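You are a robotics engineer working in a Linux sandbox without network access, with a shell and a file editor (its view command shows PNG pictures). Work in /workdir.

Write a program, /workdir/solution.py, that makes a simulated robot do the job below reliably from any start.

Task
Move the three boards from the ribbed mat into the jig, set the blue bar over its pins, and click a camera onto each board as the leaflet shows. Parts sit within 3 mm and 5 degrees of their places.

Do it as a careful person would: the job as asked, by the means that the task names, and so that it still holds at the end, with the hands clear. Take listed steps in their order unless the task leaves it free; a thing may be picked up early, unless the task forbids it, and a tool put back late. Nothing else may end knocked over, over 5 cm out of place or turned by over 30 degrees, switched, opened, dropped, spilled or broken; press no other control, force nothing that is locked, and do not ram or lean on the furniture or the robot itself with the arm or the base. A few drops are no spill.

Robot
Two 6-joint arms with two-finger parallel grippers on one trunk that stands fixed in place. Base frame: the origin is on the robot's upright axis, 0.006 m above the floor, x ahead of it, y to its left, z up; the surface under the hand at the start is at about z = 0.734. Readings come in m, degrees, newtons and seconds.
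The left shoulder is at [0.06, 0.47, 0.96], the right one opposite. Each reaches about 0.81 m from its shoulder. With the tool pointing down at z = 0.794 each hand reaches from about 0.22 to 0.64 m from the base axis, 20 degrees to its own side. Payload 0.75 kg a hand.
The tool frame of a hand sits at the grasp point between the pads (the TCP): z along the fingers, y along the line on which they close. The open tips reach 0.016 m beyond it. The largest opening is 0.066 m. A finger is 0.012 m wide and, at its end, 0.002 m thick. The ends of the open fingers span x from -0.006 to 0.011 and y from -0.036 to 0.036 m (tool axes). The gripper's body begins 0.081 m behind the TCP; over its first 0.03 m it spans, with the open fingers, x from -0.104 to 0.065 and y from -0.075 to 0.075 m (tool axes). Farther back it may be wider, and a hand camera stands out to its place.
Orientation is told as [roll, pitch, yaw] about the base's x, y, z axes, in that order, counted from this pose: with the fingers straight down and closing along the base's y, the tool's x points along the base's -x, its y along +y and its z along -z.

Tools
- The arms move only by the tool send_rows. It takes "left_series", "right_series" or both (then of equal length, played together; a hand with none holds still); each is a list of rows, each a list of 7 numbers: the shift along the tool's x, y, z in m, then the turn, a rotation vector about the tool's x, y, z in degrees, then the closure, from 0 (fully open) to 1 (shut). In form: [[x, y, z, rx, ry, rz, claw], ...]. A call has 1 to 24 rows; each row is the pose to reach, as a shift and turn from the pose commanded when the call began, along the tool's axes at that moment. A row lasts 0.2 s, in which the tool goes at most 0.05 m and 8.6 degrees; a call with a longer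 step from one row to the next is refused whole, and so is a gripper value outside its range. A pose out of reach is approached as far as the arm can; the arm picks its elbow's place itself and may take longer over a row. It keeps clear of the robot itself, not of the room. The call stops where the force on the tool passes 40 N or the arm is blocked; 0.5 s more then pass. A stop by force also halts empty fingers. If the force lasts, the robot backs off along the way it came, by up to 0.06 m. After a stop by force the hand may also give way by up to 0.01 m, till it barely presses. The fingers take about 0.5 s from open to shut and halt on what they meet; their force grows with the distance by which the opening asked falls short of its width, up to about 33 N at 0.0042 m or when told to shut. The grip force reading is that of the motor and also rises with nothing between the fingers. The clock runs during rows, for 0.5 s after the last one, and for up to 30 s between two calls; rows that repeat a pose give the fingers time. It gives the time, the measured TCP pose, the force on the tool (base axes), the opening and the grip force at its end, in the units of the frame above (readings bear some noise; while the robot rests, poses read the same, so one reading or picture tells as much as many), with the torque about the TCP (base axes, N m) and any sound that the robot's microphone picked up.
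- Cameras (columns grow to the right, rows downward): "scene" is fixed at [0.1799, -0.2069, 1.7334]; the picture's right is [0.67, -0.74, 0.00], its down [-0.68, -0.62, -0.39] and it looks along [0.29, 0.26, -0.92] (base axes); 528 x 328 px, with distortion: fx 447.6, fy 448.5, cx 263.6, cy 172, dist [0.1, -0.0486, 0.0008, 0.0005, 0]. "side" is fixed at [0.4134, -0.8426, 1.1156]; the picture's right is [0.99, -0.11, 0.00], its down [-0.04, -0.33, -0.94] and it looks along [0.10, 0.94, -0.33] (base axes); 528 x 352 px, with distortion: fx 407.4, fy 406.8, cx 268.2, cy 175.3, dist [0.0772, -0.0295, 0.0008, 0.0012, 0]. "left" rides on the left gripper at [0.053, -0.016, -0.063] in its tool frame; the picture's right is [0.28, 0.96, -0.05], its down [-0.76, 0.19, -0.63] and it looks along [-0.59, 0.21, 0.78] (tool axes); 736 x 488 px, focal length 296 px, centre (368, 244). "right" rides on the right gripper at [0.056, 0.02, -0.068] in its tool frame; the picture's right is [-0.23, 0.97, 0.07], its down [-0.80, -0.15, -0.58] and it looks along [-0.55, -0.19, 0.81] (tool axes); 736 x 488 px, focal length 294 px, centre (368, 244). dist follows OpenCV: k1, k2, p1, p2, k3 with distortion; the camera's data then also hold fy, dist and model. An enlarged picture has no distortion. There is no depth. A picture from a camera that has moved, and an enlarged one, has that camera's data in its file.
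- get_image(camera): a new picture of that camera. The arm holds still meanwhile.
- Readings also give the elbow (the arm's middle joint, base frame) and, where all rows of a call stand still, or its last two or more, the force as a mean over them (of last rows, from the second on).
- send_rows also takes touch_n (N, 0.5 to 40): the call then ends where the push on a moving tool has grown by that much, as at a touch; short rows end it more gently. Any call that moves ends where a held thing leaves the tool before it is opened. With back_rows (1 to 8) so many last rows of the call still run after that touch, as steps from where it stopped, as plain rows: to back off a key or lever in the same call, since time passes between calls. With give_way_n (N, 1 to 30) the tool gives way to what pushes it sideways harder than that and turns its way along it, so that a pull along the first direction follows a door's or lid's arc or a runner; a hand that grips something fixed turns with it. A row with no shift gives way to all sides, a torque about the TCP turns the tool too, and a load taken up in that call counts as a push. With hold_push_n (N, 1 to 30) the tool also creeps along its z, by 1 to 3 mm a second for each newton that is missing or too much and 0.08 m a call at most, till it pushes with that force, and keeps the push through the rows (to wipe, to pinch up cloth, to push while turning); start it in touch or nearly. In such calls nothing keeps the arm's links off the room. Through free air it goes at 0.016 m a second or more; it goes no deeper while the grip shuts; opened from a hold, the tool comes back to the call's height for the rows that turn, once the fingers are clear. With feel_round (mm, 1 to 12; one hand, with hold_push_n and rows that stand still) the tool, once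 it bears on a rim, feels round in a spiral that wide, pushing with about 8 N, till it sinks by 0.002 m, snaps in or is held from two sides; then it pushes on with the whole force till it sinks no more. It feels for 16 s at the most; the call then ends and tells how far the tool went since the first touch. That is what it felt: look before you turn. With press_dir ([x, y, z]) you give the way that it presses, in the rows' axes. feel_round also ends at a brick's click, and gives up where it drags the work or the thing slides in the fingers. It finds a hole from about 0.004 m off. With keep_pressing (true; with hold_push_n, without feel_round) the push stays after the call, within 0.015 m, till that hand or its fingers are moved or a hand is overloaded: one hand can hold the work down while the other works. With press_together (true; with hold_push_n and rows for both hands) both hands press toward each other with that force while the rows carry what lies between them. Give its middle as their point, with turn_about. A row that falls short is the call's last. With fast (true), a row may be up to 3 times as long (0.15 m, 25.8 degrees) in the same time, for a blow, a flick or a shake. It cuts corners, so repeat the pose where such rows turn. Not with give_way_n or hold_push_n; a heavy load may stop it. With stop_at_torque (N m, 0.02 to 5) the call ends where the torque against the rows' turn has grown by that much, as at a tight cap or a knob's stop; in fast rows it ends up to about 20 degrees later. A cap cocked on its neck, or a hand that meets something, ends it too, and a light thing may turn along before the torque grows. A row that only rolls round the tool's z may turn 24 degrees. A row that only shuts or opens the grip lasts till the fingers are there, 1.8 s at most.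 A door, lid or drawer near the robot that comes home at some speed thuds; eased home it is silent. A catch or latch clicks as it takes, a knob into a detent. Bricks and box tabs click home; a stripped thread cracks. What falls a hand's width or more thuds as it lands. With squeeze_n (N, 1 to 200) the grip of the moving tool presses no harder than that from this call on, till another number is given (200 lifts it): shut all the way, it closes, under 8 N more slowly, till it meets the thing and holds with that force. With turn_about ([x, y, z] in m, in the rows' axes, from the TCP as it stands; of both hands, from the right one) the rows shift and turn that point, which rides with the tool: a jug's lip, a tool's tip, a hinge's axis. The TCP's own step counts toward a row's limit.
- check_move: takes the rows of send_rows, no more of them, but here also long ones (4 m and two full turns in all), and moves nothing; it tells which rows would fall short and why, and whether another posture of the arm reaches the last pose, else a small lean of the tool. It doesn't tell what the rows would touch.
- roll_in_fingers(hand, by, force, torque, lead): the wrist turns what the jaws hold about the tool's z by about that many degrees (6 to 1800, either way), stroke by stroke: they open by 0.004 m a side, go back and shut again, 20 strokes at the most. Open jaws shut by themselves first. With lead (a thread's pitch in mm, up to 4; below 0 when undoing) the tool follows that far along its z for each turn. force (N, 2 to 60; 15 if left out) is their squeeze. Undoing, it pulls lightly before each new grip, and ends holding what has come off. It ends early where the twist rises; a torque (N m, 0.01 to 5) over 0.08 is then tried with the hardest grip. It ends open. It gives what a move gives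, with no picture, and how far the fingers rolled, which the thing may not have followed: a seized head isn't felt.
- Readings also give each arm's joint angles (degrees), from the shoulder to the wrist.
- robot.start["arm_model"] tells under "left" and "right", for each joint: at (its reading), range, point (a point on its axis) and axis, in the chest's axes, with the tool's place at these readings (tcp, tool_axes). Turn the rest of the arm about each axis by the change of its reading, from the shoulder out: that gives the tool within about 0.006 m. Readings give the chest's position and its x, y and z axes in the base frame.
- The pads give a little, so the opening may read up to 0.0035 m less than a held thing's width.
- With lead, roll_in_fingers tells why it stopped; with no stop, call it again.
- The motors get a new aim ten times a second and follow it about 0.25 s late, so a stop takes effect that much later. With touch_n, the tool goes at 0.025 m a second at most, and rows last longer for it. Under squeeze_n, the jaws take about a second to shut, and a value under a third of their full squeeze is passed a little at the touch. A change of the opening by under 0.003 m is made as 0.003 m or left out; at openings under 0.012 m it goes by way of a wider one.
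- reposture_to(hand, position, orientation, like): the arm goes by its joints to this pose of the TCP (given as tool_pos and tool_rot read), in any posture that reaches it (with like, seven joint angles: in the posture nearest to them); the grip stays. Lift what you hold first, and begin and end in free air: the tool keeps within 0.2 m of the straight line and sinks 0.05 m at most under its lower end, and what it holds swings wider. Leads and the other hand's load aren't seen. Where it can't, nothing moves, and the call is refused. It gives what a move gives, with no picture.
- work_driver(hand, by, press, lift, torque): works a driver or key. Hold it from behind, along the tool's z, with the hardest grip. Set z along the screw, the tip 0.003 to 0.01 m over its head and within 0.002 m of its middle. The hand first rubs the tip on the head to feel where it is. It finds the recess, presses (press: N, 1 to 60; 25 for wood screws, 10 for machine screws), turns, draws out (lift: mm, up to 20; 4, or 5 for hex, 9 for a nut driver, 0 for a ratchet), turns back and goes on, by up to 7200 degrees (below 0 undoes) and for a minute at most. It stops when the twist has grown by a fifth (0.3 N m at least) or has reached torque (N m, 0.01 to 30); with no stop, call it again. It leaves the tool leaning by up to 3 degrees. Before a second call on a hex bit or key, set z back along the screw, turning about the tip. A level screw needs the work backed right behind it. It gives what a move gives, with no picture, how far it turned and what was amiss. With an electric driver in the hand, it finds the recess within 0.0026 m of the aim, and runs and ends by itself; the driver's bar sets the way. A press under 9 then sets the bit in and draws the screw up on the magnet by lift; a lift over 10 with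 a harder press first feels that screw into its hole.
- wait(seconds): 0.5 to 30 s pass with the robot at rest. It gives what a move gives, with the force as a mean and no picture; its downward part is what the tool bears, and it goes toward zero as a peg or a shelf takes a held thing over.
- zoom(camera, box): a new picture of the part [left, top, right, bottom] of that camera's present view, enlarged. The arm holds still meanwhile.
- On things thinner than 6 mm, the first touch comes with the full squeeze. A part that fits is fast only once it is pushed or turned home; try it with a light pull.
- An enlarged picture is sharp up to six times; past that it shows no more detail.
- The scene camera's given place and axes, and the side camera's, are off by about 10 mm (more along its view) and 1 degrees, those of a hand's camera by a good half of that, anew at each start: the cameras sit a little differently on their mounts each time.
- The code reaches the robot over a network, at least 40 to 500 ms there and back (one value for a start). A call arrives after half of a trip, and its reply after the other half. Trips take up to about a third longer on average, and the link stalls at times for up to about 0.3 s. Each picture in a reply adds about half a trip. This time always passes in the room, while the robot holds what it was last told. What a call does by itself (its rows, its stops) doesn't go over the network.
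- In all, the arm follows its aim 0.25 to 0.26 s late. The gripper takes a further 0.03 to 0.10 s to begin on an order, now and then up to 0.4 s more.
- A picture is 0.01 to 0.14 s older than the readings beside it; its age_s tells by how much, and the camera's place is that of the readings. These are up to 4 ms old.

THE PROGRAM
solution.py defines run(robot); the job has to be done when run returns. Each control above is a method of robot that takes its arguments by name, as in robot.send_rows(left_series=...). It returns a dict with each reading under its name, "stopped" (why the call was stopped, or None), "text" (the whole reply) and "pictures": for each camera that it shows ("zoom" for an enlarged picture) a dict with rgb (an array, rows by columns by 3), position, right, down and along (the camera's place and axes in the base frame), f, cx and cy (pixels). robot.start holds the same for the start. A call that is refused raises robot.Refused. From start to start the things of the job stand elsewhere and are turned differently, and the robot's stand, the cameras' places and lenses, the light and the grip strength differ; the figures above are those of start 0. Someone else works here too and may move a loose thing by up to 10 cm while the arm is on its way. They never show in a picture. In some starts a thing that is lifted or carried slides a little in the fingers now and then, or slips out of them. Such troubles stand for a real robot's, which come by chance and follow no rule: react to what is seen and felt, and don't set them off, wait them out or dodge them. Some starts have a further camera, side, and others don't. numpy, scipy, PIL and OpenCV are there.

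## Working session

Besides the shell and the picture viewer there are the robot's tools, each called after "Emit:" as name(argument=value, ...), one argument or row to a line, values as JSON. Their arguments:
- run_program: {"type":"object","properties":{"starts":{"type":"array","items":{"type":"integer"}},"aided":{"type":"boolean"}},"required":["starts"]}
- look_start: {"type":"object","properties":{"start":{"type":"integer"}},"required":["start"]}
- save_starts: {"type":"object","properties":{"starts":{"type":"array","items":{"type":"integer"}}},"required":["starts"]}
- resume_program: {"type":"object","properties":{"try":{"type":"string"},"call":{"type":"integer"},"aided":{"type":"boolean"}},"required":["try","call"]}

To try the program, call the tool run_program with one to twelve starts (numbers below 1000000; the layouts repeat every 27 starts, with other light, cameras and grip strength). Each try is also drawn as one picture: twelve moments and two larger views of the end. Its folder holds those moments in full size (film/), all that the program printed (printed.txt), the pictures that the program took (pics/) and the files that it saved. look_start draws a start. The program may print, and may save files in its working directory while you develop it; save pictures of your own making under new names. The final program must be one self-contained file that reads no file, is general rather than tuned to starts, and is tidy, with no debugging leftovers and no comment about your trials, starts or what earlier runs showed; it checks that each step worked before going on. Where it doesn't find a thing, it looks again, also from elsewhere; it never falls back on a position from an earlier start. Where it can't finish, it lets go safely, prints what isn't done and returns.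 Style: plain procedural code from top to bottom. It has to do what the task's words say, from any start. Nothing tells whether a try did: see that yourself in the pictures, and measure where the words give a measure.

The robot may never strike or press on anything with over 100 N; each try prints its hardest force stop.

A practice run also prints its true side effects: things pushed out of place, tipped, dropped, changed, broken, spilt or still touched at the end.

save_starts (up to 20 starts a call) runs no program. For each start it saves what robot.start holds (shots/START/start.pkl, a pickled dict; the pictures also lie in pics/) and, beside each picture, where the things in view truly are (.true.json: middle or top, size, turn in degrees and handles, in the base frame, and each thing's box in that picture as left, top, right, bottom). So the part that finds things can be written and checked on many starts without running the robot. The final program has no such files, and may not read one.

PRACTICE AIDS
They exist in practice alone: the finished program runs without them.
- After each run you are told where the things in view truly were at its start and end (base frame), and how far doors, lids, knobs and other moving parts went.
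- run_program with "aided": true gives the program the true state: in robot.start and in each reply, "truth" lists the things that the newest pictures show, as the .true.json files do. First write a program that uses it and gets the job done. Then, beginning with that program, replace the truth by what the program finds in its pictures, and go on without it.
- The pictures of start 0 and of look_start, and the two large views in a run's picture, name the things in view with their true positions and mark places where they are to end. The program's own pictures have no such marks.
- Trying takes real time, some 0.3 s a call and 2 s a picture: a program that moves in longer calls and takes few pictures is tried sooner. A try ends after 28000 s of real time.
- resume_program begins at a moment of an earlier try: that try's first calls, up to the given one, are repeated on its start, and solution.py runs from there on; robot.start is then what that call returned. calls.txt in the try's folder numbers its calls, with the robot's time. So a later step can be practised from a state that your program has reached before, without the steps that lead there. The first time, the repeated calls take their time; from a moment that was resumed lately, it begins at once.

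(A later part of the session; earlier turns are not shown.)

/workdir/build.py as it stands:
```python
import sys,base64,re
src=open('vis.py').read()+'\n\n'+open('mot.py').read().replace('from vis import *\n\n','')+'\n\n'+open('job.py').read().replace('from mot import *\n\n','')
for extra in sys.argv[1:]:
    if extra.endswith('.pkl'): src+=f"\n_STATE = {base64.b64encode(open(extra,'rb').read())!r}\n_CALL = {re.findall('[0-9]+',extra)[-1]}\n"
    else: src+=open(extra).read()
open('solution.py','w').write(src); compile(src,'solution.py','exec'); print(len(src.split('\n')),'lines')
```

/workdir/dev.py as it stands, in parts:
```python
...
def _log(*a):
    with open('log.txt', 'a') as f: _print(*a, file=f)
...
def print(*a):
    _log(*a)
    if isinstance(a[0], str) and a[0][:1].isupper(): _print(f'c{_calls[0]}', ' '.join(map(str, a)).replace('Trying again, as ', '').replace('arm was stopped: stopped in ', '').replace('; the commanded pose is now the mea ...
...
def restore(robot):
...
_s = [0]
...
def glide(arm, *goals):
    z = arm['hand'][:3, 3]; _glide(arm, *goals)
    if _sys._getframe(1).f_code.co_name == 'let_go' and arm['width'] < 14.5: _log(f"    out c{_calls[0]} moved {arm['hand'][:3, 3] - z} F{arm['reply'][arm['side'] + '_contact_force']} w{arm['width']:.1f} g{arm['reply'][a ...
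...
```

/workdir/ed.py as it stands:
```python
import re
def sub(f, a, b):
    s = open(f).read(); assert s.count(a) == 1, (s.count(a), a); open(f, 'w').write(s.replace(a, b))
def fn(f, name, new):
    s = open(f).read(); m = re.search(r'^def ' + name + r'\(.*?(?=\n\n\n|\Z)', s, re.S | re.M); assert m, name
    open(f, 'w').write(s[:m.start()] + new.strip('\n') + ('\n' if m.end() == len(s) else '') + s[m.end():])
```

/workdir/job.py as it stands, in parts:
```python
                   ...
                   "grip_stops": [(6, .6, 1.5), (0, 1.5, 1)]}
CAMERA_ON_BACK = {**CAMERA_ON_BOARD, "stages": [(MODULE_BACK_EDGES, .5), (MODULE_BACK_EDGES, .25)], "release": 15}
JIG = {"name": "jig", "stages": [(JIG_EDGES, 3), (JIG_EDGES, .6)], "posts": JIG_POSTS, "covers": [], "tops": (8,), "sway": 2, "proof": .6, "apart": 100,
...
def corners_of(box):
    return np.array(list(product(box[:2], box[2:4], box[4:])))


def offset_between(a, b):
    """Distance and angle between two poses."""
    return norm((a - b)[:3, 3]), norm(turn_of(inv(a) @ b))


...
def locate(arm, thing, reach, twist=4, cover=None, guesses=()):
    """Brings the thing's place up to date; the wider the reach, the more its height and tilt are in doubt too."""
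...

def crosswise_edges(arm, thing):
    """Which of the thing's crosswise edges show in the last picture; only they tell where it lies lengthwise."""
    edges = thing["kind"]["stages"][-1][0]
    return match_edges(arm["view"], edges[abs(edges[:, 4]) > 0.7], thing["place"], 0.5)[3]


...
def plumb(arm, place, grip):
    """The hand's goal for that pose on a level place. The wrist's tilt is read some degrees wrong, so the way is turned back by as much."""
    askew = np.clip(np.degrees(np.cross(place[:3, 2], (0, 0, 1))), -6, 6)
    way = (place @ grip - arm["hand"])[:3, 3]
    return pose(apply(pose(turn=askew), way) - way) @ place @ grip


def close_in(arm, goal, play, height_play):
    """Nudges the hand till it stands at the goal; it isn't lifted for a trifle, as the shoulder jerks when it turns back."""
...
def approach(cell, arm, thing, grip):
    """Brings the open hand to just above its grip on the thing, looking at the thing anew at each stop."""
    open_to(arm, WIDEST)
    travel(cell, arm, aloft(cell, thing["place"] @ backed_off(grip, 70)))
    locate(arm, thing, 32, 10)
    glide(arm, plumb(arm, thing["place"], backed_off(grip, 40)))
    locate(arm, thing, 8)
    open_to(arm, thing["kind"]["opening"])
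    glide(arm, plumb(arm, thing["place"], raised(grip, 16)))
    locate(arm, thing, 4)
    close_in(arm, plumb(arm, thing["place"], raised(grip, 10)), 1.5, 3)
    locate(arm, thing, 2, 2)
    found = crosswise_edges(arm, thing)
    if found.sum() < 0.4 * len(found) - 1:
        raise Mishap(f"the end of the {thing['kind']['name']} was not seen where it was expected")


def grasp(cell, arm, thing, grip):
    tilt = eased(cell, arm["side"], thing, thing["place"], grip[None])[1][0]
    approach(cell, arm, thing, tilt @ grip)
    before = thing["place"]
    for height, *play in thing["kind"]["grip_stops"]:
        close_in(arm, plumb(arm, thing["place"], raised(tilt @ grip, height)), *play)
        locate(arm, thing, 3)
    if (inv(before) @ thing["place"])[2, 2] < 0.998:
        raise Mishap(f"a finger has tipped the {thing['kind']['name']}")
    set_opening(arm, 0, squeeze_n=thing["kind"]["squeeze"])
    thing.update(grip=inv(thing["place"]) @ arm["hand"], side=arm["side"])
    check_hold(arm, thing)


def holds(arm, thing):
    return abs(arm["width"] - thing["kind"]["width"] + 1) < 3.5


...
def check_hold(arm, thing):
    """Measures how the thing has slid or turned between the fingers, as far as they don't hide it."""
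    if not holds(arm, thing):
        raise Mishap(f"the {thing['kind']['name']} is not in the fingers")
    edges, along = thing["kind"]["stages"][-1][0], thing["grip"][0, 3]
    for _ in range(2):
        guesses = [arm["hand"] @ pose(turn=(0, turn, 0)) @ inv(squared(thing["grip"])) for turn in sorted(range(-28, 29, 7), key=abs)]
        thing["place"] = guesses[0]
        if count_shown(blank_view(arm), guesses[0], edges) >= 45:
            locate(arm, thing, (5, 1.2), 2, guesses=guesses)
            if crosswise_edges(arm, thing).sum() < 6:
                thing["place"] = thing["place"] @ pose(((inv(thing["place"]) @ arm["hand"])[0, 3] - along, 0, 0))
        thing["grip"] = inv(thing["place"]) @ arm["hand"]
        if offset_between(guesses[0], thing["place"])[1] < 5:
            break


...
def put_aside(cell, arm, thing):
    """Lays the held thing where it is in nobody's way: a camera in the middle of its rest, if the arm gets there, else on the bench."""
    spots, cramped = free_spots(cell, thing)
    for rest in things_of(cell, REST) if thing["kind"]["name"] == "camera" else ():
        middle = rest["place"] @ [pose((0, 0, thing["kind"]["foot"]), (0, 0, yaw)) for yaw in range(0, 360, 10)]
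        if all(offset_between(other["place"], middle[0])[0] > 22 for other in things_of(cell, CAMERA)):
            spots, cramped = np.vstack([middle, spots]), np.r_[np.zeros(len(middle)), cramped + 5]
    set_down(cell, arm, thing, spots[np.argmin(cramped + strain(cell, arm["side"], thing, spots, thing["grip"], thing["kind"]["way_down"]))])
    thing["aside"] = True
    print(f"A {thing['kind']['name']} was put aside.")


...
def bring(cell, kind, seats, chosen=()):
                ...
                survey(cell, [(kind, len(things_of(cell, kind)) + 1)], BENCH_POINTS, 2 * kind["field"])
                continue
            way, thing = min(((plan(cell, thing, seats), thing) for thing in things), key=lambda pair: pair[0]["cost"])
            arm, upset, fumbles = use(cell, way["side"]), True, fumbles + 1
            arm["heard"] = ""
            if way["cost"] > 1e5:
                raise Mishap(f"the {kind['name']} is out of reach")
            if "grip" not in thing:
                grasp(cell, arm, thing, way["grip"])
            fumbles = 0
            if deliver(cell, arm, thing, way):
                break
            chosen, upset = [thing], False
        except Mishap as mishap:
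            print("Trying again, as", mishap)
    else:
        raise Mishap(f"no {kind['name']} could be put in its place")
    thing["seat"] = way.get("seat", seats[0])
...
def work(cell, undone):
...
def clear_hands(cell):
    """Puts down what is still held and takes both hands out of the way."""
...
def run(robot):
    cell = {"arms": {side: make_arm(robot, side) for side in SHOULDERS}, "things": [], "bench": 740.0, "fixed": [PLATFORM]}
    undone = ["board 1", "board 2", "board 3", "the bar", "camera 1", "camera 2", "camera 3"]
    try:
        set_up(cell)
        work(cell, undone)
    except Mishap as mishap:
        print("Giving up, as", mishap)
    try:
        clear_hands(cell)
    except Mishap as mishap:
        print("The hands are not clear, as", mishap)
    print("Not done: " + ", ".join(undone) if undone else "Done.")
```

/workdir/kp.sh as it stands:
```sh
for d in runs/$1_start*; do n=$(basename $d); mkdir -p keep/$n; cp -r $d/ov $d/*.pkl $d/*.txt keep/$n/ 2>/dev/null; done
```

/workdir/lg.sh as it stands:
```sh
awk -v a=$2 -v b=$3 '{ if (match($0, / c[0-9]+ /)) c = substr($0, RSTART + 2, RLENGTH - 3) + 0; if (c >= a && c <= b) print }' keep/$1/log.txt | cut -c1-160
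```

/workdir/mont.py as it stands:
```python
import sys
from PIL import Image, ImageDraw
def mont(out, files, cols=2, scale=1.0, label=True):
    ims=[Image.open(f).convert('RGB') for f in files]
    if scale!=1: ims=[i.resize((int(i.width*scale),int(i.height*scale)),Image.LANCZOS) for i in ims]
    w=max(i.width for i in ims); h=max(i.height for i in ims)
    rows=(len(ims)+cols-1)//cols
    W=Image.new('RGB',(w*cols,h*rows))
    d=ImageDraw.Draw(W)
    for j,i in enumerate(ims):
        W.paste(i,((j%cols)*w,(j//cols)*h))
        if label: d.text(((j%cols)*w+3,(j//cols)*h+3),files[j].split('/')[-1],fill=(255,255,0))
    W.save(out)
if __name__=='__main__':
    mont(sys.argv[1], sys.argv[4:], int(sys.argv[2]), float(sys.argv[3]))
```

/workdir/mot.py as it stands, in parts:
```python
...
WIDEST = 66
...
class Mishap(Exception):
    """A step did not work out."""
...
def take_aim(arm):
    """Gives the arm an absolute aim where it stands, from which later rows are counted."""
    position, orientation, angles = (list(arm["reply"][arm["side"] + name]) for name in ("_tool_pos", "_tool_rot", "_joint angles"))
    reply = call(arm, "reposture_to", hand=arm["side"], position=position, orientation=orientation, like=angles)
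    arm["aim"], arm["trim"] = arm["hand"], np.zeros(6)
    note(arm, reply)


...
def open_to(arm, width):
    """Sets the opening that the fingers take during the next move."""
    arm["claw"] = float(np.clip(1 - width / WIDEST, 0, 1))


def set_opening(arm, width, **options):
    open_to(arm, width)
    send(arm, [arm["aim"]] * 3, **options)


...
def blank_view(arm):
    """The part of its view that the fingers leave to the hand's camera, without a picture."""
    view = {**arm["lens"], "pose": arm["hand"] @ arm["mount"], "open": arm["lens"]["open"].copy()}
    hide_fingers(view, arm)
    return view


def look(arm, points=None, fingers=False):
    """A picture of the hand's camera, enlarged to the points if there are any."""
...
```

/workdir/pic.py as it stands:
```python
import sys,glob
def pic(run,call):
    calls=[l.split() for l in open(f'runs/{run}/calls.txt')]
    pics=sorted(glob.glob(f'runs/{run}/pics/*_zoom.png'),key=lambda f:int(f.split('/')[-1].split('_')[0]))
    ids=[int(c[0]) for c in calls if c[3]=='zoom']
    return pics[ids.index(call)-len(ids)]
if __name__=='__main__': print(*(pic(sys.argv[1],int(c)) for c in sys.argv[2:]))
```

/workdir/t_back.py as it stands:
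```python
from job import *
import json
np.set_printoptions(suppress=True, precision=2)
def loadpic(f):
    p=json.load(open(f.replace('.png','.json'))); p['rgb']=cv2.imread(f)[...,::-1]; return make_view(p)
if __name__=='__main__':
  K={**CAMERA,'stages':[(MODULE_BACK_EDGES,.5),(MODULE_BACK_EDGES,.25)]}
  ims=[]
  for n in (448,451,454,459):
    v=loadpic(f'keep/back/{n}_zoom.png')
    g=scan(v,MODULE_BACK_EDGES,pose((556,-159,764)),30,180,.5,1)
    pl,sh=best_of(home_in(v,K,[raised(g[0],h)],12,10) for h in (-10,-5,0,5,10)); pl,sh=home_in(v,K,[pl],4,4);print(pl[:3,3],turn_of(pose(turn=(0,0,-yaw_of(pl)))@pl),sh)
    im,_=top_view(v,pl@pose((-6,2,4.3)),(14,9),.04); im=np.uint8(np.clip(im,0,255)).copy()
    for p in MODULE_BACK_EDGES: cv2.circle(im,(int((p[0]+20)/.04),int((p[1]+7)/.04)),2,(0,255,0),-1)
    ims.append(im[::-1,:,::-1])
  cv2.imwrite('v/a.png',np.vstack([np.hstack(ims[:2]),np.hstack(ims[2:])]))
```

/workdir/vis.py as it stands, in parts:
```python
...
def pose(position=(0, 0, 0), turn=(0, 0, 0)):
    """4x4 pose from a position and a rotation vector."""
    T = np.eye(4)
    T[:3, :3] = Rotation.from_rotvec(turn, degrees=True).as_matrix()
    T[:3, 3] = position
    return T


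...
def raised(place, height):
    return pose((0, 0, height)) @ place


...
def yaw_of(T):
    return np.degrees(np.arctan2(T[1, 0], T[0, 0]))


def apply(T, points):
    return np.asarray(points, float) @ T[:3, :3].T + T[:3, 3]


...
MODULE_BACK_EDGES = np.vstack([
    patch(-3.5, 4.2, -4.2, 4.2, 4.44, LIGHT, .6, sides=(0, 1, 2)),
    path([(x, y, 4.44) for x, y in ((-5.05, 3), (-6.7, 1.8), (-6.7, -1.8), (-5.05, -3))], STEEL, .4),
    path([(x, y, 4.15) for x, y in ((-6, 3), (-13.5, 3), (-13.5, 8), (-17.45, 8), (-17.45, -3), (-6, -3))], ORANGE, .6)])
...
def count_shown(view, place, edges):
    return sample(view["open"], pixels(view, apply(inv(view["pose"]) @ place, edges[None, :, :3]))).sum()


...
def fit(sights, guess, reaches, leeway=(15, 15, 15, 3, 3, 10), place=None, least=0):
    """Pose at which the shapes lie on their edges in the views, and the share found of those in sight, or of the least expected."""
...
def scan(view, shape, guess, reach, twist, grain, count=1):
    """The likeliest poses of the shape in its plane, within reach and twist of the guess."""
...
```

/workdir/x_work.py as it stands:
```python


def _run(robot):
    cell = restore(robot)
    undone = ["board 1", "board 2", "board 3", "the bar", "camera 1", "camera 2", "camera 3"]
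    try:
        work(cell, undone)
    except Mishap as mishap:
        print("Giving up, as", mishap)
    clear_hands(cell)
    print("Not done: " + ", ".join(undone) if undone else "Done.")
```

```bash
cd /workdir && sh kp.sh 101; sh lg.sh 101_start164 378 425 | cut -c1-130 | head -20; echo ...; sh lg.sh 101_start164 711 835 | grep -v nudge | cut -c1-130 | head -70; awk '$4=="zoom"{printf "%s ", $1}' runs/101_start164/calls.txt | head -c 1000 | tail -c 500; head -3 runs/101_start164/calls.txt
```

```text
  #1 c406 cameraB discover r2.5 q0.41 d[ 0.4  0.  -0.5] [ 2.5 -0.4  0. ]
plan camera [ 432.7 -347.6  754.5] cost 1.9 right lean 15 flip 
plan camera [ 434.5 -395.7  754.7] cost 2.6 right lean 15 flip 
  #2 c411 camera approach r32 q1.00 d[-3.3 -0.2 -0.9] [-0.6  0.4 -0.1]
  #3 c413 camera approach r8 q1.00 d[-0.2  0.5  0.4] [ 0.  -0.1  0. ]
  #4 c415 camera approach r4 q0.96 d[-0.2 -0.2  0.3] [-0.1 -0.2 -0. ]
    nudge c416 [-0.  -0.9 -5.8] miss [-0.6 -1.3 -0.8] spare [20.5] F[-2.9, -0.9, 1.4] w16.8
  #5 c417 camera approach r2 q1.00 d[-0.   0.2  0.1] [-0.2 -0.1 -0.2]
    nudge c418 [ 0.6  1.5 -9.1] miss [-0.1 -0.6  0.4] spare [17.1] F[-1.6, -0.9, 0.0] w16.8
  #6 c419 camera grasp r3 q0.98 d[-0.1 -0.1 -0. ] [-0.  -0.1  0.1]
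== state 420 click_on cpu 27
  #7 c423 jig bring_over r32 q0.69 d[-0.1 -0.6 -0.3] [ 0.1 -0.2 -0.2]
bring_over camera [-2.1  2.1 66.5] [-0.2  0.3  0.5]
...
    loosen c713 moved [1.2 0.4 1.7] F[1.8, 1.4, -2.4] w10.9 g0.2
    out c714 moved [ 3.7  3.7 45.9] F[0.4, 0.5, -1.7] w10.9 g0.0
  #75 c720 camera discover r2.5 q0.99 d[-0.1 -0.   0.3] [-0.1 -0.3  0.1]
  #76 c721 cameraB discover r2.5 q0.66 d[ 1.8  0.3 -3.3] [ 0.9 -1.2  1.3]
plan camera [ 560.4 -155.4  763.7] cost 1.5 right lean 25 flip 
  #77 c724 camera approach r32 q0.91 d[-3.5  0.1  0.6] [-0.1  0.1  0.2]
  #78 c726 camera approach r8 q0.90 d[-0.2 -0.1 -0.4] [-0.2 -0.  -0. ]
  #79 c728 camera approach r4 q0.55 d[-0.3  0.1  0.2] [-0.5 -0.2 -0.2]
  #80 c730 camera approach r2 q0.52 d[-0.1 -0.1  0.1] [-0.7 -0.2 -0.7]
  #81 c734 camera grasp r3 q0.77 d[ 0.1 -0.2  0.1] [0.1 0.3 0.5]
  #82 c736 camera grasp r3 q0.84 d[0.  0.7 0.2] [0.5 0.1 0.4]
== state 737 click_on cpu 86
  #83 c738 jig bring_over r32 q0.65 d[-0.6  0.   0.1] [ 0.1 -0.   0.1]
bring_over camera [-4.   5.   0.8] [-0.1  0.   5.4]
    !! 739 [] stopped in row 8 (right hand): the held thing left the tool; the commanded pose is now the measured one
Trying again, as the right arm was stopped: stopped in row 8 (right hand): the held thing left the tool; the commanded pose is now
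    loosen c741 moved [1.5 0.1 1.6] F[1.6, 1.6, -1.3] w10.9 g0.0
    out c742 moved [ 4.2  2.8 43.7] F[0.1, 0.5, -1.6] w10.9 g0.1
  #84 c748 camera discover r2.5 q1.00 d[-0.1 -0.   0.2] [-0.2 -0.4 -0.1]
  #85 c749 cameraB discover r2.5 q0.72 d[ 1.7  0.6 -3.4] [3.9 2.7 1.8]
plan camera [ 561.6 -155.8  764.1] cost 1.5 right lean 25 flip 
  #86 c752 camera approach r32 q0.91 d[-3.3 -0.6  0.1] [-0.  -0.3  0.1]
  #87 c754 camera approach r8 q0.90 d[-0.3  0.1 -0. ] [-0.2  0.  -0. ]
  #88 c756 camera approach r4 q0.27 d[-1.2  4.   0. ] [ 0.4 -4.5 -5.1]
Trying again, as the camera was not seen where it was expected
  #89 c762 camera discover r2.5 q1.00 d[-0.2 -0.1  0.4] [-0.1 -0.5 -0. ]
  #90 c763 cameraB discover r2.5 q0.72 d[ 1.3  0.4 -2.6] [3.9 2.7 1.7]
plan camera [ 561.9 -155.8  763.4] cost 1.5 right lean 25 flip 
  #91 c766 camera approach r32 q0.91 d[-3.4 -0.6  0.9] [-0.1 -0.1  0.1]
  #92 c768 camera approach r8 q0.91 d[-0.5  0.1 -0.1] [-0.  0.  0.]
  #93 c770 camera approach r4 q0.28 d[-2.1  4.1 -4.1] [ 0.4 -0.7 -9.5]
Trying again, as the camera was not seen where it was expected
  #94 c776 camera discover r2.5 q1.00 d[-0.2 -0.1  0.4] [-0.1 -0.4  0. ]
  #95 c777 cameraB discover r2.5 q0.65 d[-0.2 -0.  -0.1] [0.5 0.4 1.4]
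plan camera [ 561.6 -155.9  763.7] cost 1.5 right lean 25 flip 
  #96 c780 camera approach r32 q0.90 d[-3.3 -0.1  0.7] [-0.1 -0.1  0.2]
  #97 c782 camera approach r8 q0.90 d[-0.3 -0.3 -0.2] [-0.1  0.1 -0. ]
  #98 c784 camera approach r4 q0.28 d[ 3.   2.7 -2.3] [-0.4 -3.8 -3.4]
Trying again, as the camera was not seen where it was expected
  #99 c790 camera discover r2.5 q1.00 d[-0.2 -0.   0.5] [-0.1 -0.6  0. ]
  #100 c791 cameraB discover r2.5 q0.72 d[ 1.2  0.4 -2.5] [3.8 2.6 1.7]
plan camera [ 561.8 -156.   763.5] cost 1.5 right lean 25 flip 
  #101 c794 camera approach r32 q0.90 d[-3.6 -0.6  0.9] [-0.1 -0.   0.1]
  #102 c796 camera approach r8 q0.91 d[-0.1  0.2 -0.2] [-0.1  0.1  0. ]
  #103 c798 camera approach r4 q0.23 d[3.  1.3 3.5] [-0.1  0.2 -2.3]
Trying again, as the camera was not seen where it was expected
  #104 c804 camera discover r2.5 q1.00 d[-0.1 -0.   0.3] [-0.2 -0.6 -0.1]
  #105 c805 cameraB discover r2.5 q0.72 d[ 1.3  0.4 -2.7] [3.7 2.5 1.5]
plan camera [ 561.8 -155.9  763.6] cost 1.5 right lean 25 flip 
  #106 c808 camera approach r32 q0.90 d[-3.5 -0.5  0.4] [-0.2 -0.   0.1]
  #107 c810 camera approach r8 q0.90 d[-0.3  0.   0.3] [-0. -0. -0.]
  #108 c812 camera approach r4 q0.83 d[-0.3 -0.  -0. ] [-0.1  0.  -0. ]
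  #109 c814 camera approach r2 q0.63 d[0.2 0.2 0.1] [-0.4 -0.  -0.1]
  #110 c819 camera grasp r3 q0.55 d[-0.2 -0.2  0.1] [-0.2 -0.2 -0.2]
  #111 c823 camera grasp r3 q0.63 d[ 0.2 -0.   0. ] [-0.1  0.   0.2]
Trying again, as the camera is not in the fingers
    loosen c826 moved [-0.6 -0.  -0.2] F[-1.9, -0.1, -0.1] w10.9 g0.0
    out c827 moved [-0.2  0.1 29.3] F[-0.3, 0.3, -1.5] w10.9 g0.1
  #112 c833 camera discover r2.5 q1.00 d[-0.2 -0.1  0.5] [-0.6 -0.6 -0.1]
  #113 c834 cameraB discover r2.5 q0.45 d[ 0.1 -0.2 -0. ] [ -2.4   1.6 179.9]
A fallen camera can't be picked up and is left lying.
plan camera [ 434.5 -395.7  754.7] cost 2.4 right lean 15 flip 
82 391 404 406 408 410 412 414 416 418 419 421 424 426 428 430 432 436 439 441 443 446 451 454 459 462 467 470 476 479 481 488 492 497 500 506 509 517 520 539 541 543 545 550 554 558 561 563 567 570 577 580 587 590 596 599 605 608 610 613 617 623 626 631 634 639 642 648 651 653 655 658 663 666 671 674 681 685 702 704 706 708 714 718 722 732 733 734 737 739 741 743 747 749 751 760 761 762 765 767 769 774 775 776 779 781 783 788 789 790 793 795 797 802 803 804 807 809 811 816 817 818 821 823 825 81 0.9 s reposture_to
2 5.8 s send_rows
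3 6.8 s reposture_to
```

```bash
cd /workdir && python mont.py v/a.png 3 0.6 keep/101_start164/ov/{75,76,79,82,87,88,108,111}.jpg $(python pic.py 101_start164 404)
```

```text
(no output)
```

View /workdir/v/a.png

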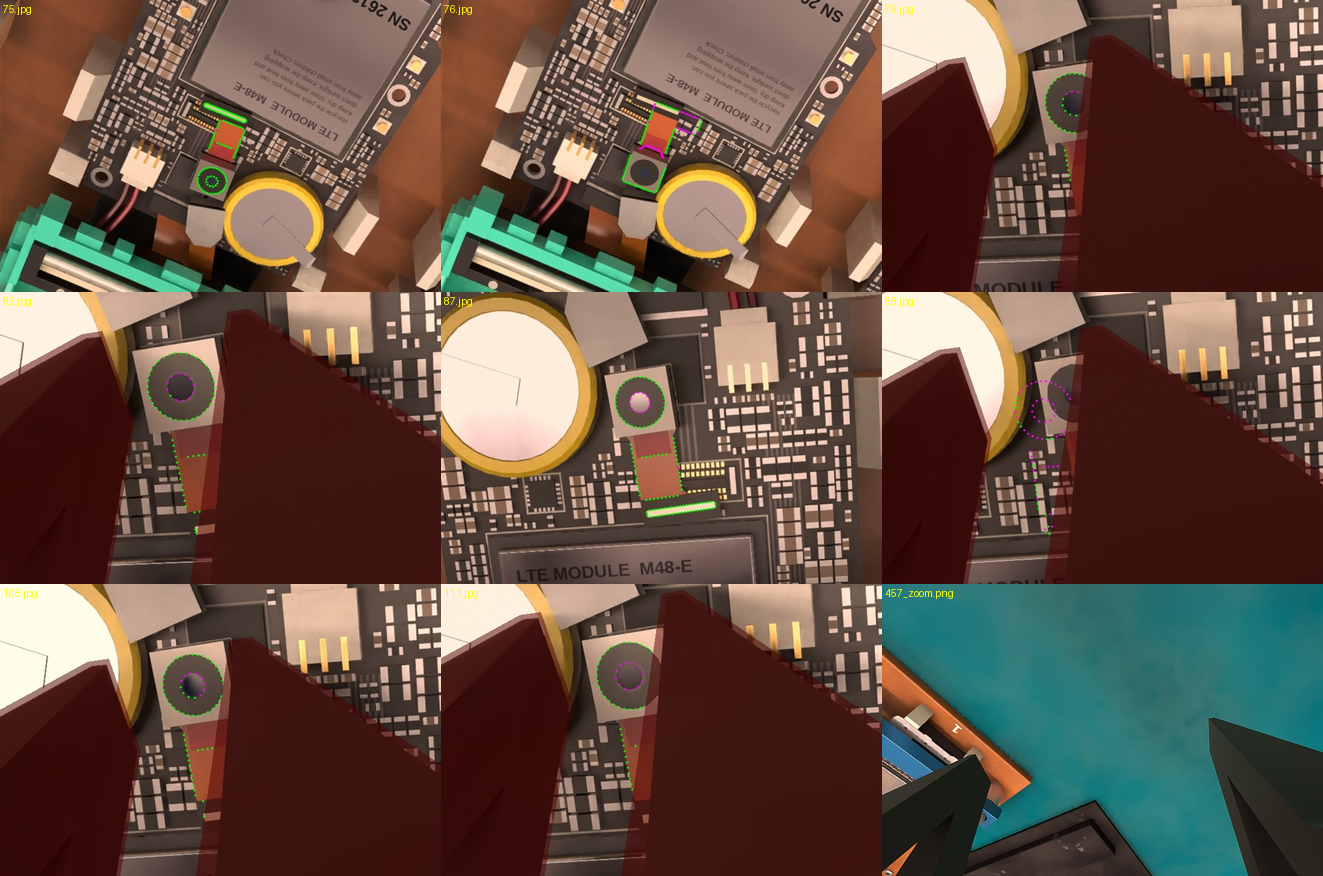

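```bash
cd /workdir && mkdir -p keep/search && for c in 391 393 395 397 399; do f=$(python pic.py 099_start164 $c); cp $f keep/search/a$c.png; cp ${f%.png}.json keep/search/a$c.json; done; awk '$4=="zoom" && $1>391 && $1<424{printf "%s ", $1}' runs/101_start164/calls.txt; for c in 404 406 408 410 412 414 416 418 421; do f=$(python pic.py 101_start164 $c); cp $f keep/search/b$c.png; cp ${f%.png}.json keep/search/b$c.json; done; python mont.py v/a.png 4 0.45 keep/search/b*.png keep/search/a39[135].png
cat > t_s.py <<'E'
from t_back import *
v=loadpic('keep/search/a391.png')
for top in (9,28,47):
    for g in scan(v,MODULE_BACK_EDGES,pose((560,-160,738.7+top)),70,180,.5,4):
        pl,sh=fit([(v,MODULE_BACK_EDGES)],g,.5*np.array([6, 4, 3, 2, 1.4, 1]),(40, 40, 20, 4, 4, 15)); print(top,g[:3,3],round(yaw_of(g)),pl[:3,3],round(sh,2))
E
python t_s.py
```

```text
404 406 408 410 412 414 416 418 419 421 9 [ 564.5 -162.   747.7] -161 [ 553.2  -162.94  766.54] 0.82
9 [ 575.5 -223.5  747.7] 84 [ 579.5  -223.92  740.51] 0.48
9 [ 579.5 -192.5  747.7] -109 [ 576.8  -191.74  750.53] 0.51
9 [ 588.  -165.5  747.7] -53 [ 588.75 -166.25  744.5 ] 0.32
28 [ 553.  -163.   766.7] -161 [ 552.54 -162.99  767.65] 0.82
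28 [ 561.  -176.   766.7] 171 [ 552.79 -175.67  779.2 ] 0.47
28 [ 586.5 -159.5  766.7] 28 [ 579.62 -159.5   775.65] 0.38
28 [ 594.  -128.5  766.7] -140 [ 592.64 -130.36  767.27] 0.28
47 [ 541.5 -164.   785.7] -168 [ 551.89 -163.04  768.74] 0.82
47 [ 596.5 -147.   785.7] 177 [ 590.42 -148.37  791.64] 0.46
47 [ 573.  -160.5  785.7] 25 [ 572.53 -160.24  786.53] 0.36
47 [ 622.  -147.5  785.7] 0 [ 636.71 -146.92  768.1 ] 0.67
```

View /workdir/v/a.png

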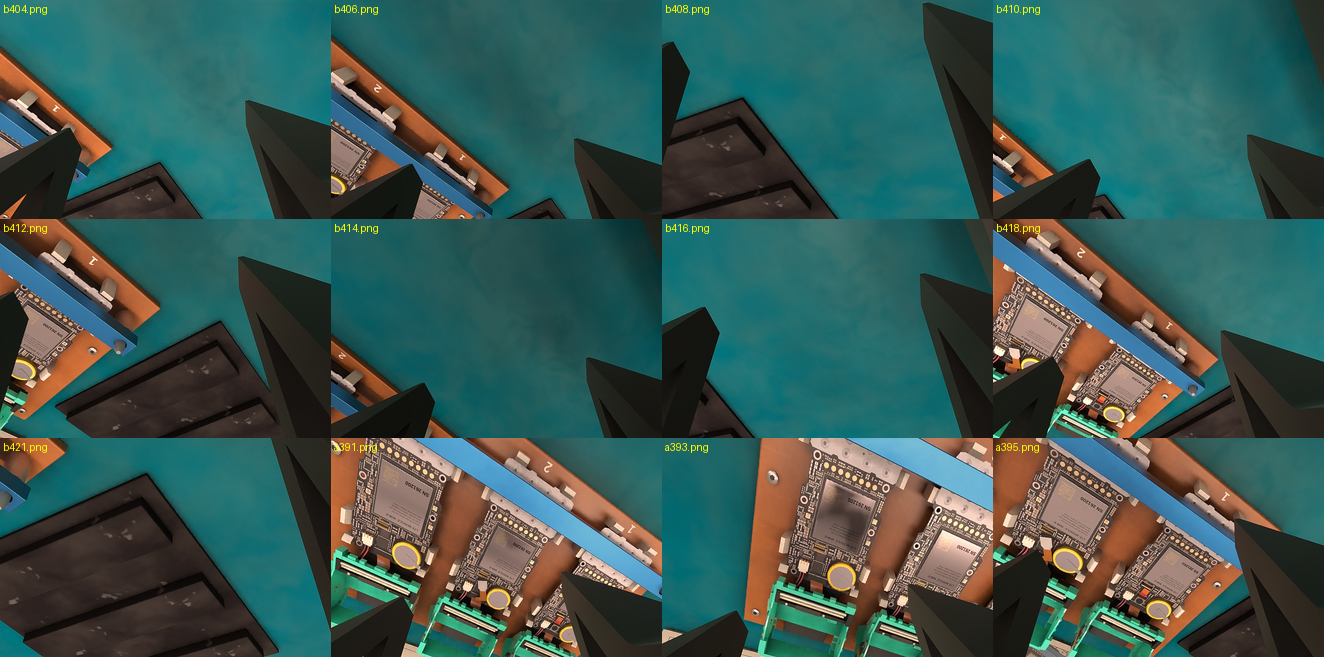

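```bash
cd /workdir && python - <<'E'
from ed import *
sub('job.py','''(MODULE_BACK_EDGES, .25)], "release": 15}''','''(MODULE_BACK_EDGES, .25)], "proof": .74, "release": 15}''')
sub('job.py','''    open_to(arm, thing["kind"]["opening"])
    glide(arm, plumb(arm, thing["place"], raised(grip, 16)))''','''    open_to(arm, max(thing["kind"]["opening"], 24))
    glide(arm, plumb(arm, thing["place"], raised(grip, 16)))''')
sub('job.py','''    before = thing["place"]
    for height, *play in thing["kind"]["grip_stops"]:
        close_in(arm, plumb(arm, thing["place"], raised(tilt @ grip, height)), *play)
        locate(arm, thing, 3)
''','''    before = thing["place"]
    set_opening(arm, thing["kind"]["opening"])
    for height, *play in thing["kind"]["grip_stops"]:
        close_in(arm, plumb(arm, thing["place"], raised(tilt @ grip, height)), *play)
        if in_sight(arm, thing):
            locate(arm, thing, 3)
''')
sub('job.py','''def crosswise_edges(''','''def in_sight(arm, thing):
    """Tells whether the fingers leave enough of the thing in view to measure it."""
    return count_shown(blank_view(arm), thing["place"], thing["kind"]["stages"][-1][0]) >= 45


def crosswise_edges(''')
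sub('job.py','''    edges, along = thing["kind"]["stages"][-1][0], thing["grip"][0, 3]
''','''    along = thing["grip"][0, 3]
''')
sub('job.py','''        if count_shown(blank_view(arm), guesses[0], edges) >= 45:''','''        if in_sight(arm, thing):''')
sub('job.py','''                grasp(cell, arm, thing, way["grip"])
            fumbles = 0''','''                grasp(cell, arm, thing, off_centre(thing, cell["jig"]["place"] @ seats[0]) @ way["grip"])
            fumbles = 0''')
sub('job.py','''def holds(arm, thing):''','''def off_centre(thing, seat):
    """A camera that lies beside its seat leaves no room for the outer finger, so that one sweeps it inward as it shuts."""
    x, y, _ = (inv(thing["place"]) @ seat)[:3, 3]
    beside = thing["kind"]["name"] == "camera" and abs(x) < 12 and 2.5 < abs(y) < 9
    return pose((0, 1.3 * np.sign(y) * beside, 0))


def holds(arm, thing):''')
E
cat > x_slip.py <<'E'


_rng = np.random.default_rng(SEED); _left = [0]
_bo = bring_over
def bring_over(cell, arm, thing, seat):
    g = _bo(cell, arm, thing, seat)
    if thing['kind']['name'] == 'camera' and _left[0] > 0:
        _left[0] -= 1
        d = (_rng.uniform(-12, 3), _rng.uniform(-7, 7), _rng.choice([14, 20, 28, 45, 65])); t = _rng.uniform(-15, 10)
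        glide(arm, raised(arm['hand'], 10), cell['jig']['place'] @ seat @ pose(d, (0, t, 0)) @ thing['grip']); set_opening(arm, 20); set_opening(arm, 0)
        _log('DROP', np.array(d), round(t)); glide(arm, raised(arm['hand'], max(0, 40 - d[2])))
        set_opening(arm, WIDEST); _s[0] += 1
        cv2.imwrite(f'ov/{2000 + _s[0]}.jpg', look(arm, apply(cell['jig']['place'] @ seat, corners_of((-40, 30, -30, 30, 0, 5))))['rgb'][..., ::-1]); set_opening(arm, 0)
        raise Mishap('dropped')
    return g
_b2 = bring
def bring(cell, kind, *a):
    _left[0] = 5; return _b2(cell, kind, *a)
def _run(robot):
    cell = restore(robot)
    for a in cell['arms'].values(): take_aim(a)
    undone = ["board 1", "board 2", "board 3", "the bar", "camera 1", "camera 2", "camera 3"]
    try:
        work(cell, undone)
    except Mishap as mishap:
        print("Giving up, as", mishap)
    clear_hands(cell)
    print("Not done: " + ", ".join(undone) if undone else "Done.")
E
sed -i 's/^    undone = \[/    for a in cell["arms"].values(): take_aim(a)\n&/' x_work.py
python build.py dev.py keep/099_start164/state378.pkl x_work.py
```

```text
1575 lines
```

Emit:
resume_program(
  try="099_start164",
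  call=391,
)

```text
start 164: the program ran to its end; ended at 1191 s after 120 calls; force stops 0; side effects: none; picture: runs/102_start164/film.png
truly, at the start (base frame, m): terminal board middle [0.563, 0.262, 0.758], turned -89.0 degrees; terminal board middle [0.557, 0.159, 0.758], turned 68.0 degrees; terminal board middle [0.534, 0.057, 0.758], turned 75.0 degrees; hold-down bar middle [0.368, 0.008, 0.747], turned 93.0 degrees; scanner camera module middle [0.372, -0.349, 0.756], turned 103.0 degrees; scanner camera module middle [0.376, -0.397, 0.756], turned 76.0 degrees; scanner camera module middle [0.424, -0.35, 0.756], turned -87.0 degrees; scanner camera module middle [0.425, -0.398, 0.756], turned -89.0 degrees; third receipt printer middle [0.441, 0.083, 0.763], turned to -12.8 degrees (shut 0.0, open 40.0); second receipt printer middle [0.468, 0.196, 0.763], turned to -12.9 degrees (shut 0.0, open 40.0); module rest middle [0.399, -0.373, 0.746], turned -88.0 degrees; ribbed foam mat middle [0.575, 0.158, 0.745], turned -107.0 degrees; first receipt printer middle [0.658, 0.263, 0.77], turned to 0.0 degrees (shut 0.0, open 40.0); camera leaflet middle [0.786, -0.209, 0.871], turned -96.0 degrees
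truly, at the end (base frame, m): terminal board middle [0.528, -0.057, 0.762], turned -97.0 degrees; terminal board middle [0.516, -0.149, 0.762], turned -97.0 degrees; terminal board middle [0.505, -0.241, 0.762], turned -97.0 degrees; hold-down bar middle [0.469, -0.142, 0.772], turned 83.0 degrees; scanner camera module middle [0.567, -0.07, 0.766], turned -97.0 degrees; scanner camera module middle [0.414, -0.378, 0.749], turned -129.0 degrees; scanner camera module middle [0.555, -0.162, 0.766], turned -97.0 degrees; scanner camera module middle [0.543, -0.253, 0.766], turned -97.0 degrees; module rest middle [0.399, -0.373, 0.746], turned -88.0 degrees; third receipt printer middle [0.598, -0.253, 0.774], turned to -0.0 degrees (shut 0.0, open 40.0)
truly, parts that move: third receipt printer turns from 0 (shut) to 40 (open) degrees: -12.8 at the start, -12.8 to 0.2 on the way, -0 at the end; second receipt printer turns from 0 (shut) to 40 (open) degrees: -12.9 at the start, -12.9 to -0 on the way, -0 at the end; first receipt printer turns from 0 (shut) to 40 (open) degrees: 0 at the start, 0 to 0 on the way, -0 at the end
c383 the camera is not in the fingers
c420 A camera was put aside.
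c498 Done.
real 204 cpu 30
```

```bash
cd /workdir && sh kp.sh 102; sh lg.sh 102_start164 383 426 | cut -c1-130; grep "== state.*camera" keep/099_start{164,170,163,138,167}/log.txt; python mont.py v/a.png 3 0.6 $(ls -v keep/102_start164/ov/*.jpg | head -9)
```

```text
  #1 c392 cameraB discover r2.5 q0.93 d[ 0.1 -0.   0.1] [0.4 0.1 0.2]
plan camera [ 552.1 -158.2  770.2] cost 0.7 right lean -25 normal 
  #2 c395 cameraB approach r32 q0.81 d[-0.3  0.7 -5. ] [-0.6  0.2  1.1]
  #3 c397 cameraB approach r8 q0.79 d[ 0.4 -0.2 -0.5] [-1.2  0.3 -0. ]
  #4 c399 cameraB approach r4 q0.79 d[ 0.  -0.1 -0.3] [-1.4 -0.1  0.1]
    nudge c400 [ 0.1  1.2 -3.8] miss [-0.8 -1.1 -0.8] spare [28.9] F[-2.1, -0.8, 1.2] w23.8
  #5 c401 cameraB approach r2 q0.78 d[ 0.5 -0.1  0. ] [-1.1 -0.1  0.1]
    nudge c403 [-0.3 -0.9 -3.2] miss [0.  0.4 0.9] spare [27.7] F[-2.0, -0.8, 1.3] w12.9
  #6 c404 cameraB grasp r3 q0.78 d[-0.2  0.  -0.1] [-0.2 -0.1 -0.2]
    nudge c405 [ 0.2 -0.3 -7.1] miss [-0.9 -1.3 -1.1] spare [29.4] F[-2.0, -1.9, 1.1] w12.9
    nudge c406 [0.9 1.3 1.1] miss [-0.5  0.5 -1.1] spare [29.] F[-1.4, -0.1, 0.4] w12.9
  #7 c407 cameraB grasp r3 q0.85 d[ 0.3  0.6 -0.2] [-0.1  0.6  2. ]
  #8 c409 cameraB check_hold r(5, 1.2) q0.86 d[0.5 0.1 0.4] [-0.7  0.5  0.8]
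    nudge c413 [ 0.  0. -5.] miss [-0.5 -0.3  0.1] spare [38.1] F[-2.2, -1.5, 0.8] w7.3
    nudge c414 [ 0.5  0.3 -5. ] miss [-0.4 -0.1 -0.1] spare [36.8] F[-1.3, -0.8, 0.7] w7.3
    nudge c415 [ 0.4  0.1 -5. ] miss [ 0.1 -0.  -1. ] spare [35.5] F[-1.7, -0.9, 2.0] w7.3
    nudge c416 [-0.1  0.  -5. ] miss [0.9 0.1 2.2] spare [34.8] F[-2.6, -0.2, 5.7] w7.3
    nudge c417 [-0.9 -0.1 -5. ] miss [1.7 0.1 4.5] spare [34.6] F[-7.8, -1.3, 14.8] w7.3
A camera was put aside.
plan camera [ 432.7 -347.6  754.5] cost 1.9 right lean 15 flip 
plan camera [ 434.5 -395.7  754.7] cost 2.6 right lean 15 flip 
  #9 c423 camera approach r32 q1.00 d[-2.7  0.1 -0.8] [-0.6  0.4 -0. ]
  #10 c425 camera approach r8 q1.00 d[-0.3 -0.   0.3] [ 0.  -0.2 -0. ]
keep/099_start164/log.txt:== state 298 camera cpu 71
keep/099_start164/log.txt:== state 364 camera cpu 84
keep/099_start164/log.txt:== state 729 camera cpu 176
keep/099_start170/log.txt:== state 312 camera cpu 67
keep/099_start170/log.txt:== state 388 camera cpu 85
keep/099_start170/log.txt:== state 458 camera cpu 102
keep/099_start163/log.txt:== state 284 camera cpu 52
keep/099_start163/log.txt:== state 411 camera cpu 105
keep/099_start163/log.txt:== state 459 camera cpu 116
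keep/099_start138/log.txt:== state 380 camera cpu 69
keep/099_start138/log.txt:== state 456 camera cpu 117
keep/099_start138/log.txt:== state 499 camera cpu 127
keep/099_start167/log.txt:== state 289 camera cpu 52
keep/099_start167/log.txt:== state 359 camera cpu 105
keep/099_start167/log.txt:== state 434 camera cpu 146
```

View /workdir/v/a.png

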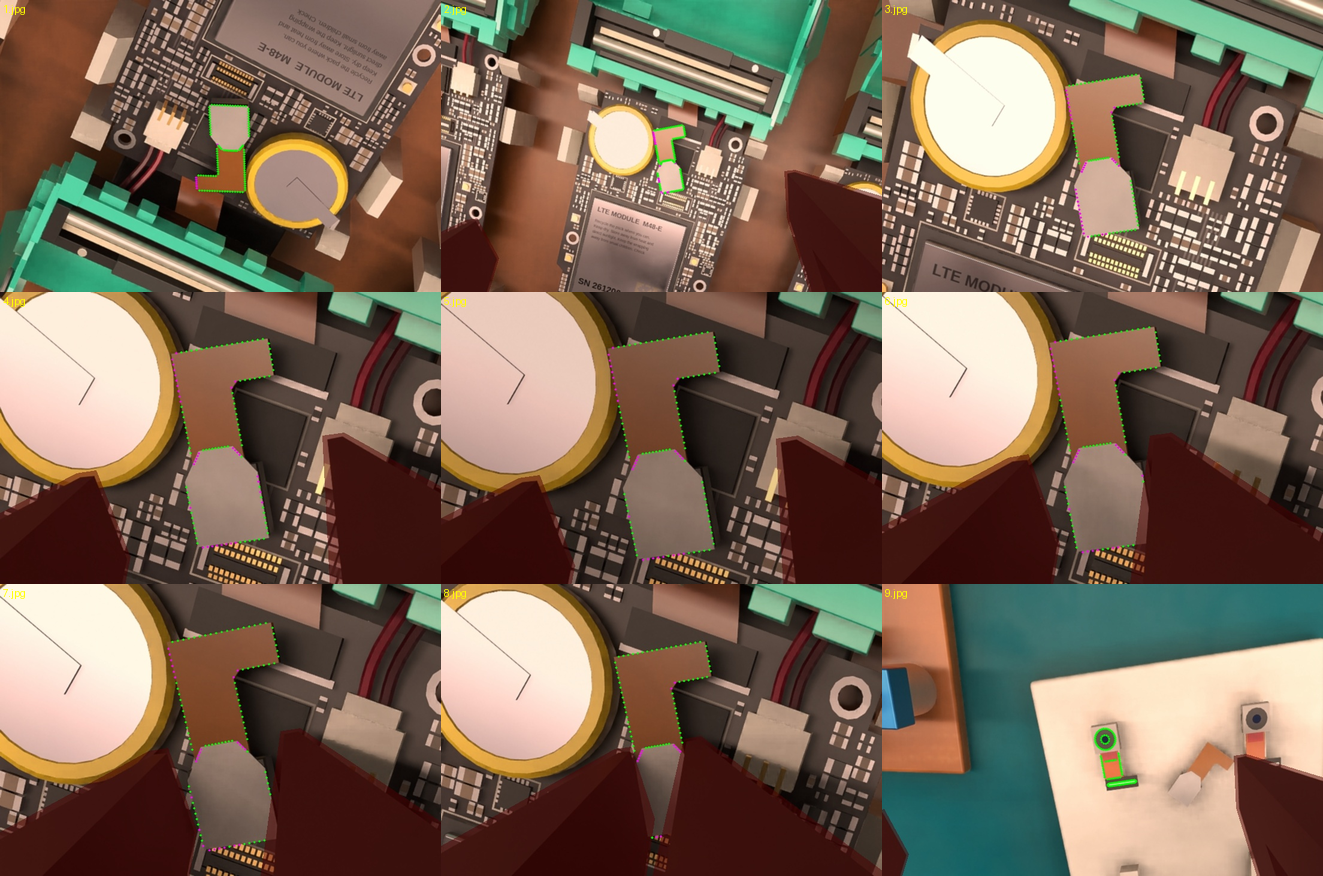

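```bash
cd /workdir && python - <<'E'
from ed import *
sub('job.py','''[pose((0, 0, thing["kind"]["foot"]), (0, 0, yaw)) for yaw in range(0, 360, 10)]
        if all(offset_between(other["place"], middle[0])[0] > 22''','''[pose(turn=(0, 0, yaw)) @ pose((4, 0, 0)) for yaw in range(0, 360, 10)]
        if all(offset_between(other["place"], rest["place"])[0] > 20''')
E
printf '\nSEED = 1\n' > seed.py; python build.py dev.py keep/099_start170/state312.pkl seed.py x_slip.py
```

```text
1593 lines
```

Emit:
resume_program(
  try="099_start170",
  call=312,
)

```text
start 170: the program ran to its end; ended at 3245 s after 1080 calls; force stops 0; side effects: none; picture: runs/103_start170/film.png
truly, at the start (base frame, m): terminal board middle [0.383, 0.241, 0.757], turned 82.0 degrees; terminal board middle [0.39, 0.158, 0.757], turned 90.0 degrees; terminal board middle [0.372, 0.079, 0.757], turned -91.0 degrees; hold-down bar middle [0.372, -0.268, 0.745], turned -55.0 degrees; scanner camera module middle [0.558, -0.425, 0.754], turned -81.0 degrees; scanner camera module middle [0.566, -0.476, 0.754], turned -66.0 degrees; scanner camera module middle [0.607, -0.419, 0.754], turned -80.0 degrees; scanner camera module middle [0.617, -0.465, 0.754], turned -97.0 degrees; second receipt printer middle [0.294, 0.159, 0.761], turned to -12.9 degrees (shut 0.0, open 40.0); third receipt printer middle [0.466, 0.076, 0.769], turned to 0.0 degrees (shut 0.0, open 40.0); module rest middle [0.585, -0.445, 0.744], turned -81.0 degrees; ribbed foam mat middle [0.411, 0.152, 0.744], turned -97.0 degrees; first receipt printer middle [0.288, 0.255, 0.761], turned to -12.9 degrees (shut 0.0, open 40.0)
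truly, at the end (base frame, m): terminal board middle [0.548, -0.178, 0.761], turned -86.0 degrees; terminal board middle [0.553, -0.269, 0.761], turned -86.0 degrees; terminal board middle [0.541, -0.086, 0.761], turned -87.0 degrees; hold-down bar middle [0.5, -0.181, 0.77], turned -86.0 degrees; scanner camera module middle [0.588, -0.442, 0.747], turned 166.0 degrees; module rest middle [0.585, -0.445, 0.744], turned -81.0 degrees; ribbed foam mat middle [0.411, 0.152, 0.744], turned -97.0 degrees
truly, parts that move: second receipt printer turns from 0 (shut) to 40 (open) degrees: -12.9 at the start, -85 to 5.6 on the way, -0 at the end; third receipt printer turns from 0 (shut) to 40 (open) degrees: 0 at the start, -85 to 0.1 on the way, -0 at the end; first receipt printer turns from 0 (shut) to 40 (open) degrees: -12.9 at the start, -85 to 2.1 on the way, -0 at the end
[ WARN:0@399.037] global loadsave.cpp:1063 imwrite_ Unsupported depth image for selected encoder is fallbacked to CV_8U.
c347 dropped
c396 dropped
c444 dropped
c471 a finger has tipped the camera
c514 dropped
c559 the right row 17 (right hand): the held thing left the tool
c604 dropped
c632 the camera is not in the fingers
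c677 A camera was put aside.
c694 the right row 7 (right hand): the held thing left the tool
c770 the right row 12 (right hand): the held thing left the tool
c819 dropped
c868 dropped
c917 dropped
c957 dropped
c1391 Giving up, as no camera could be put in its place
c1392 Not done: camera 2, camera 3
real 2343 cpu 842
```

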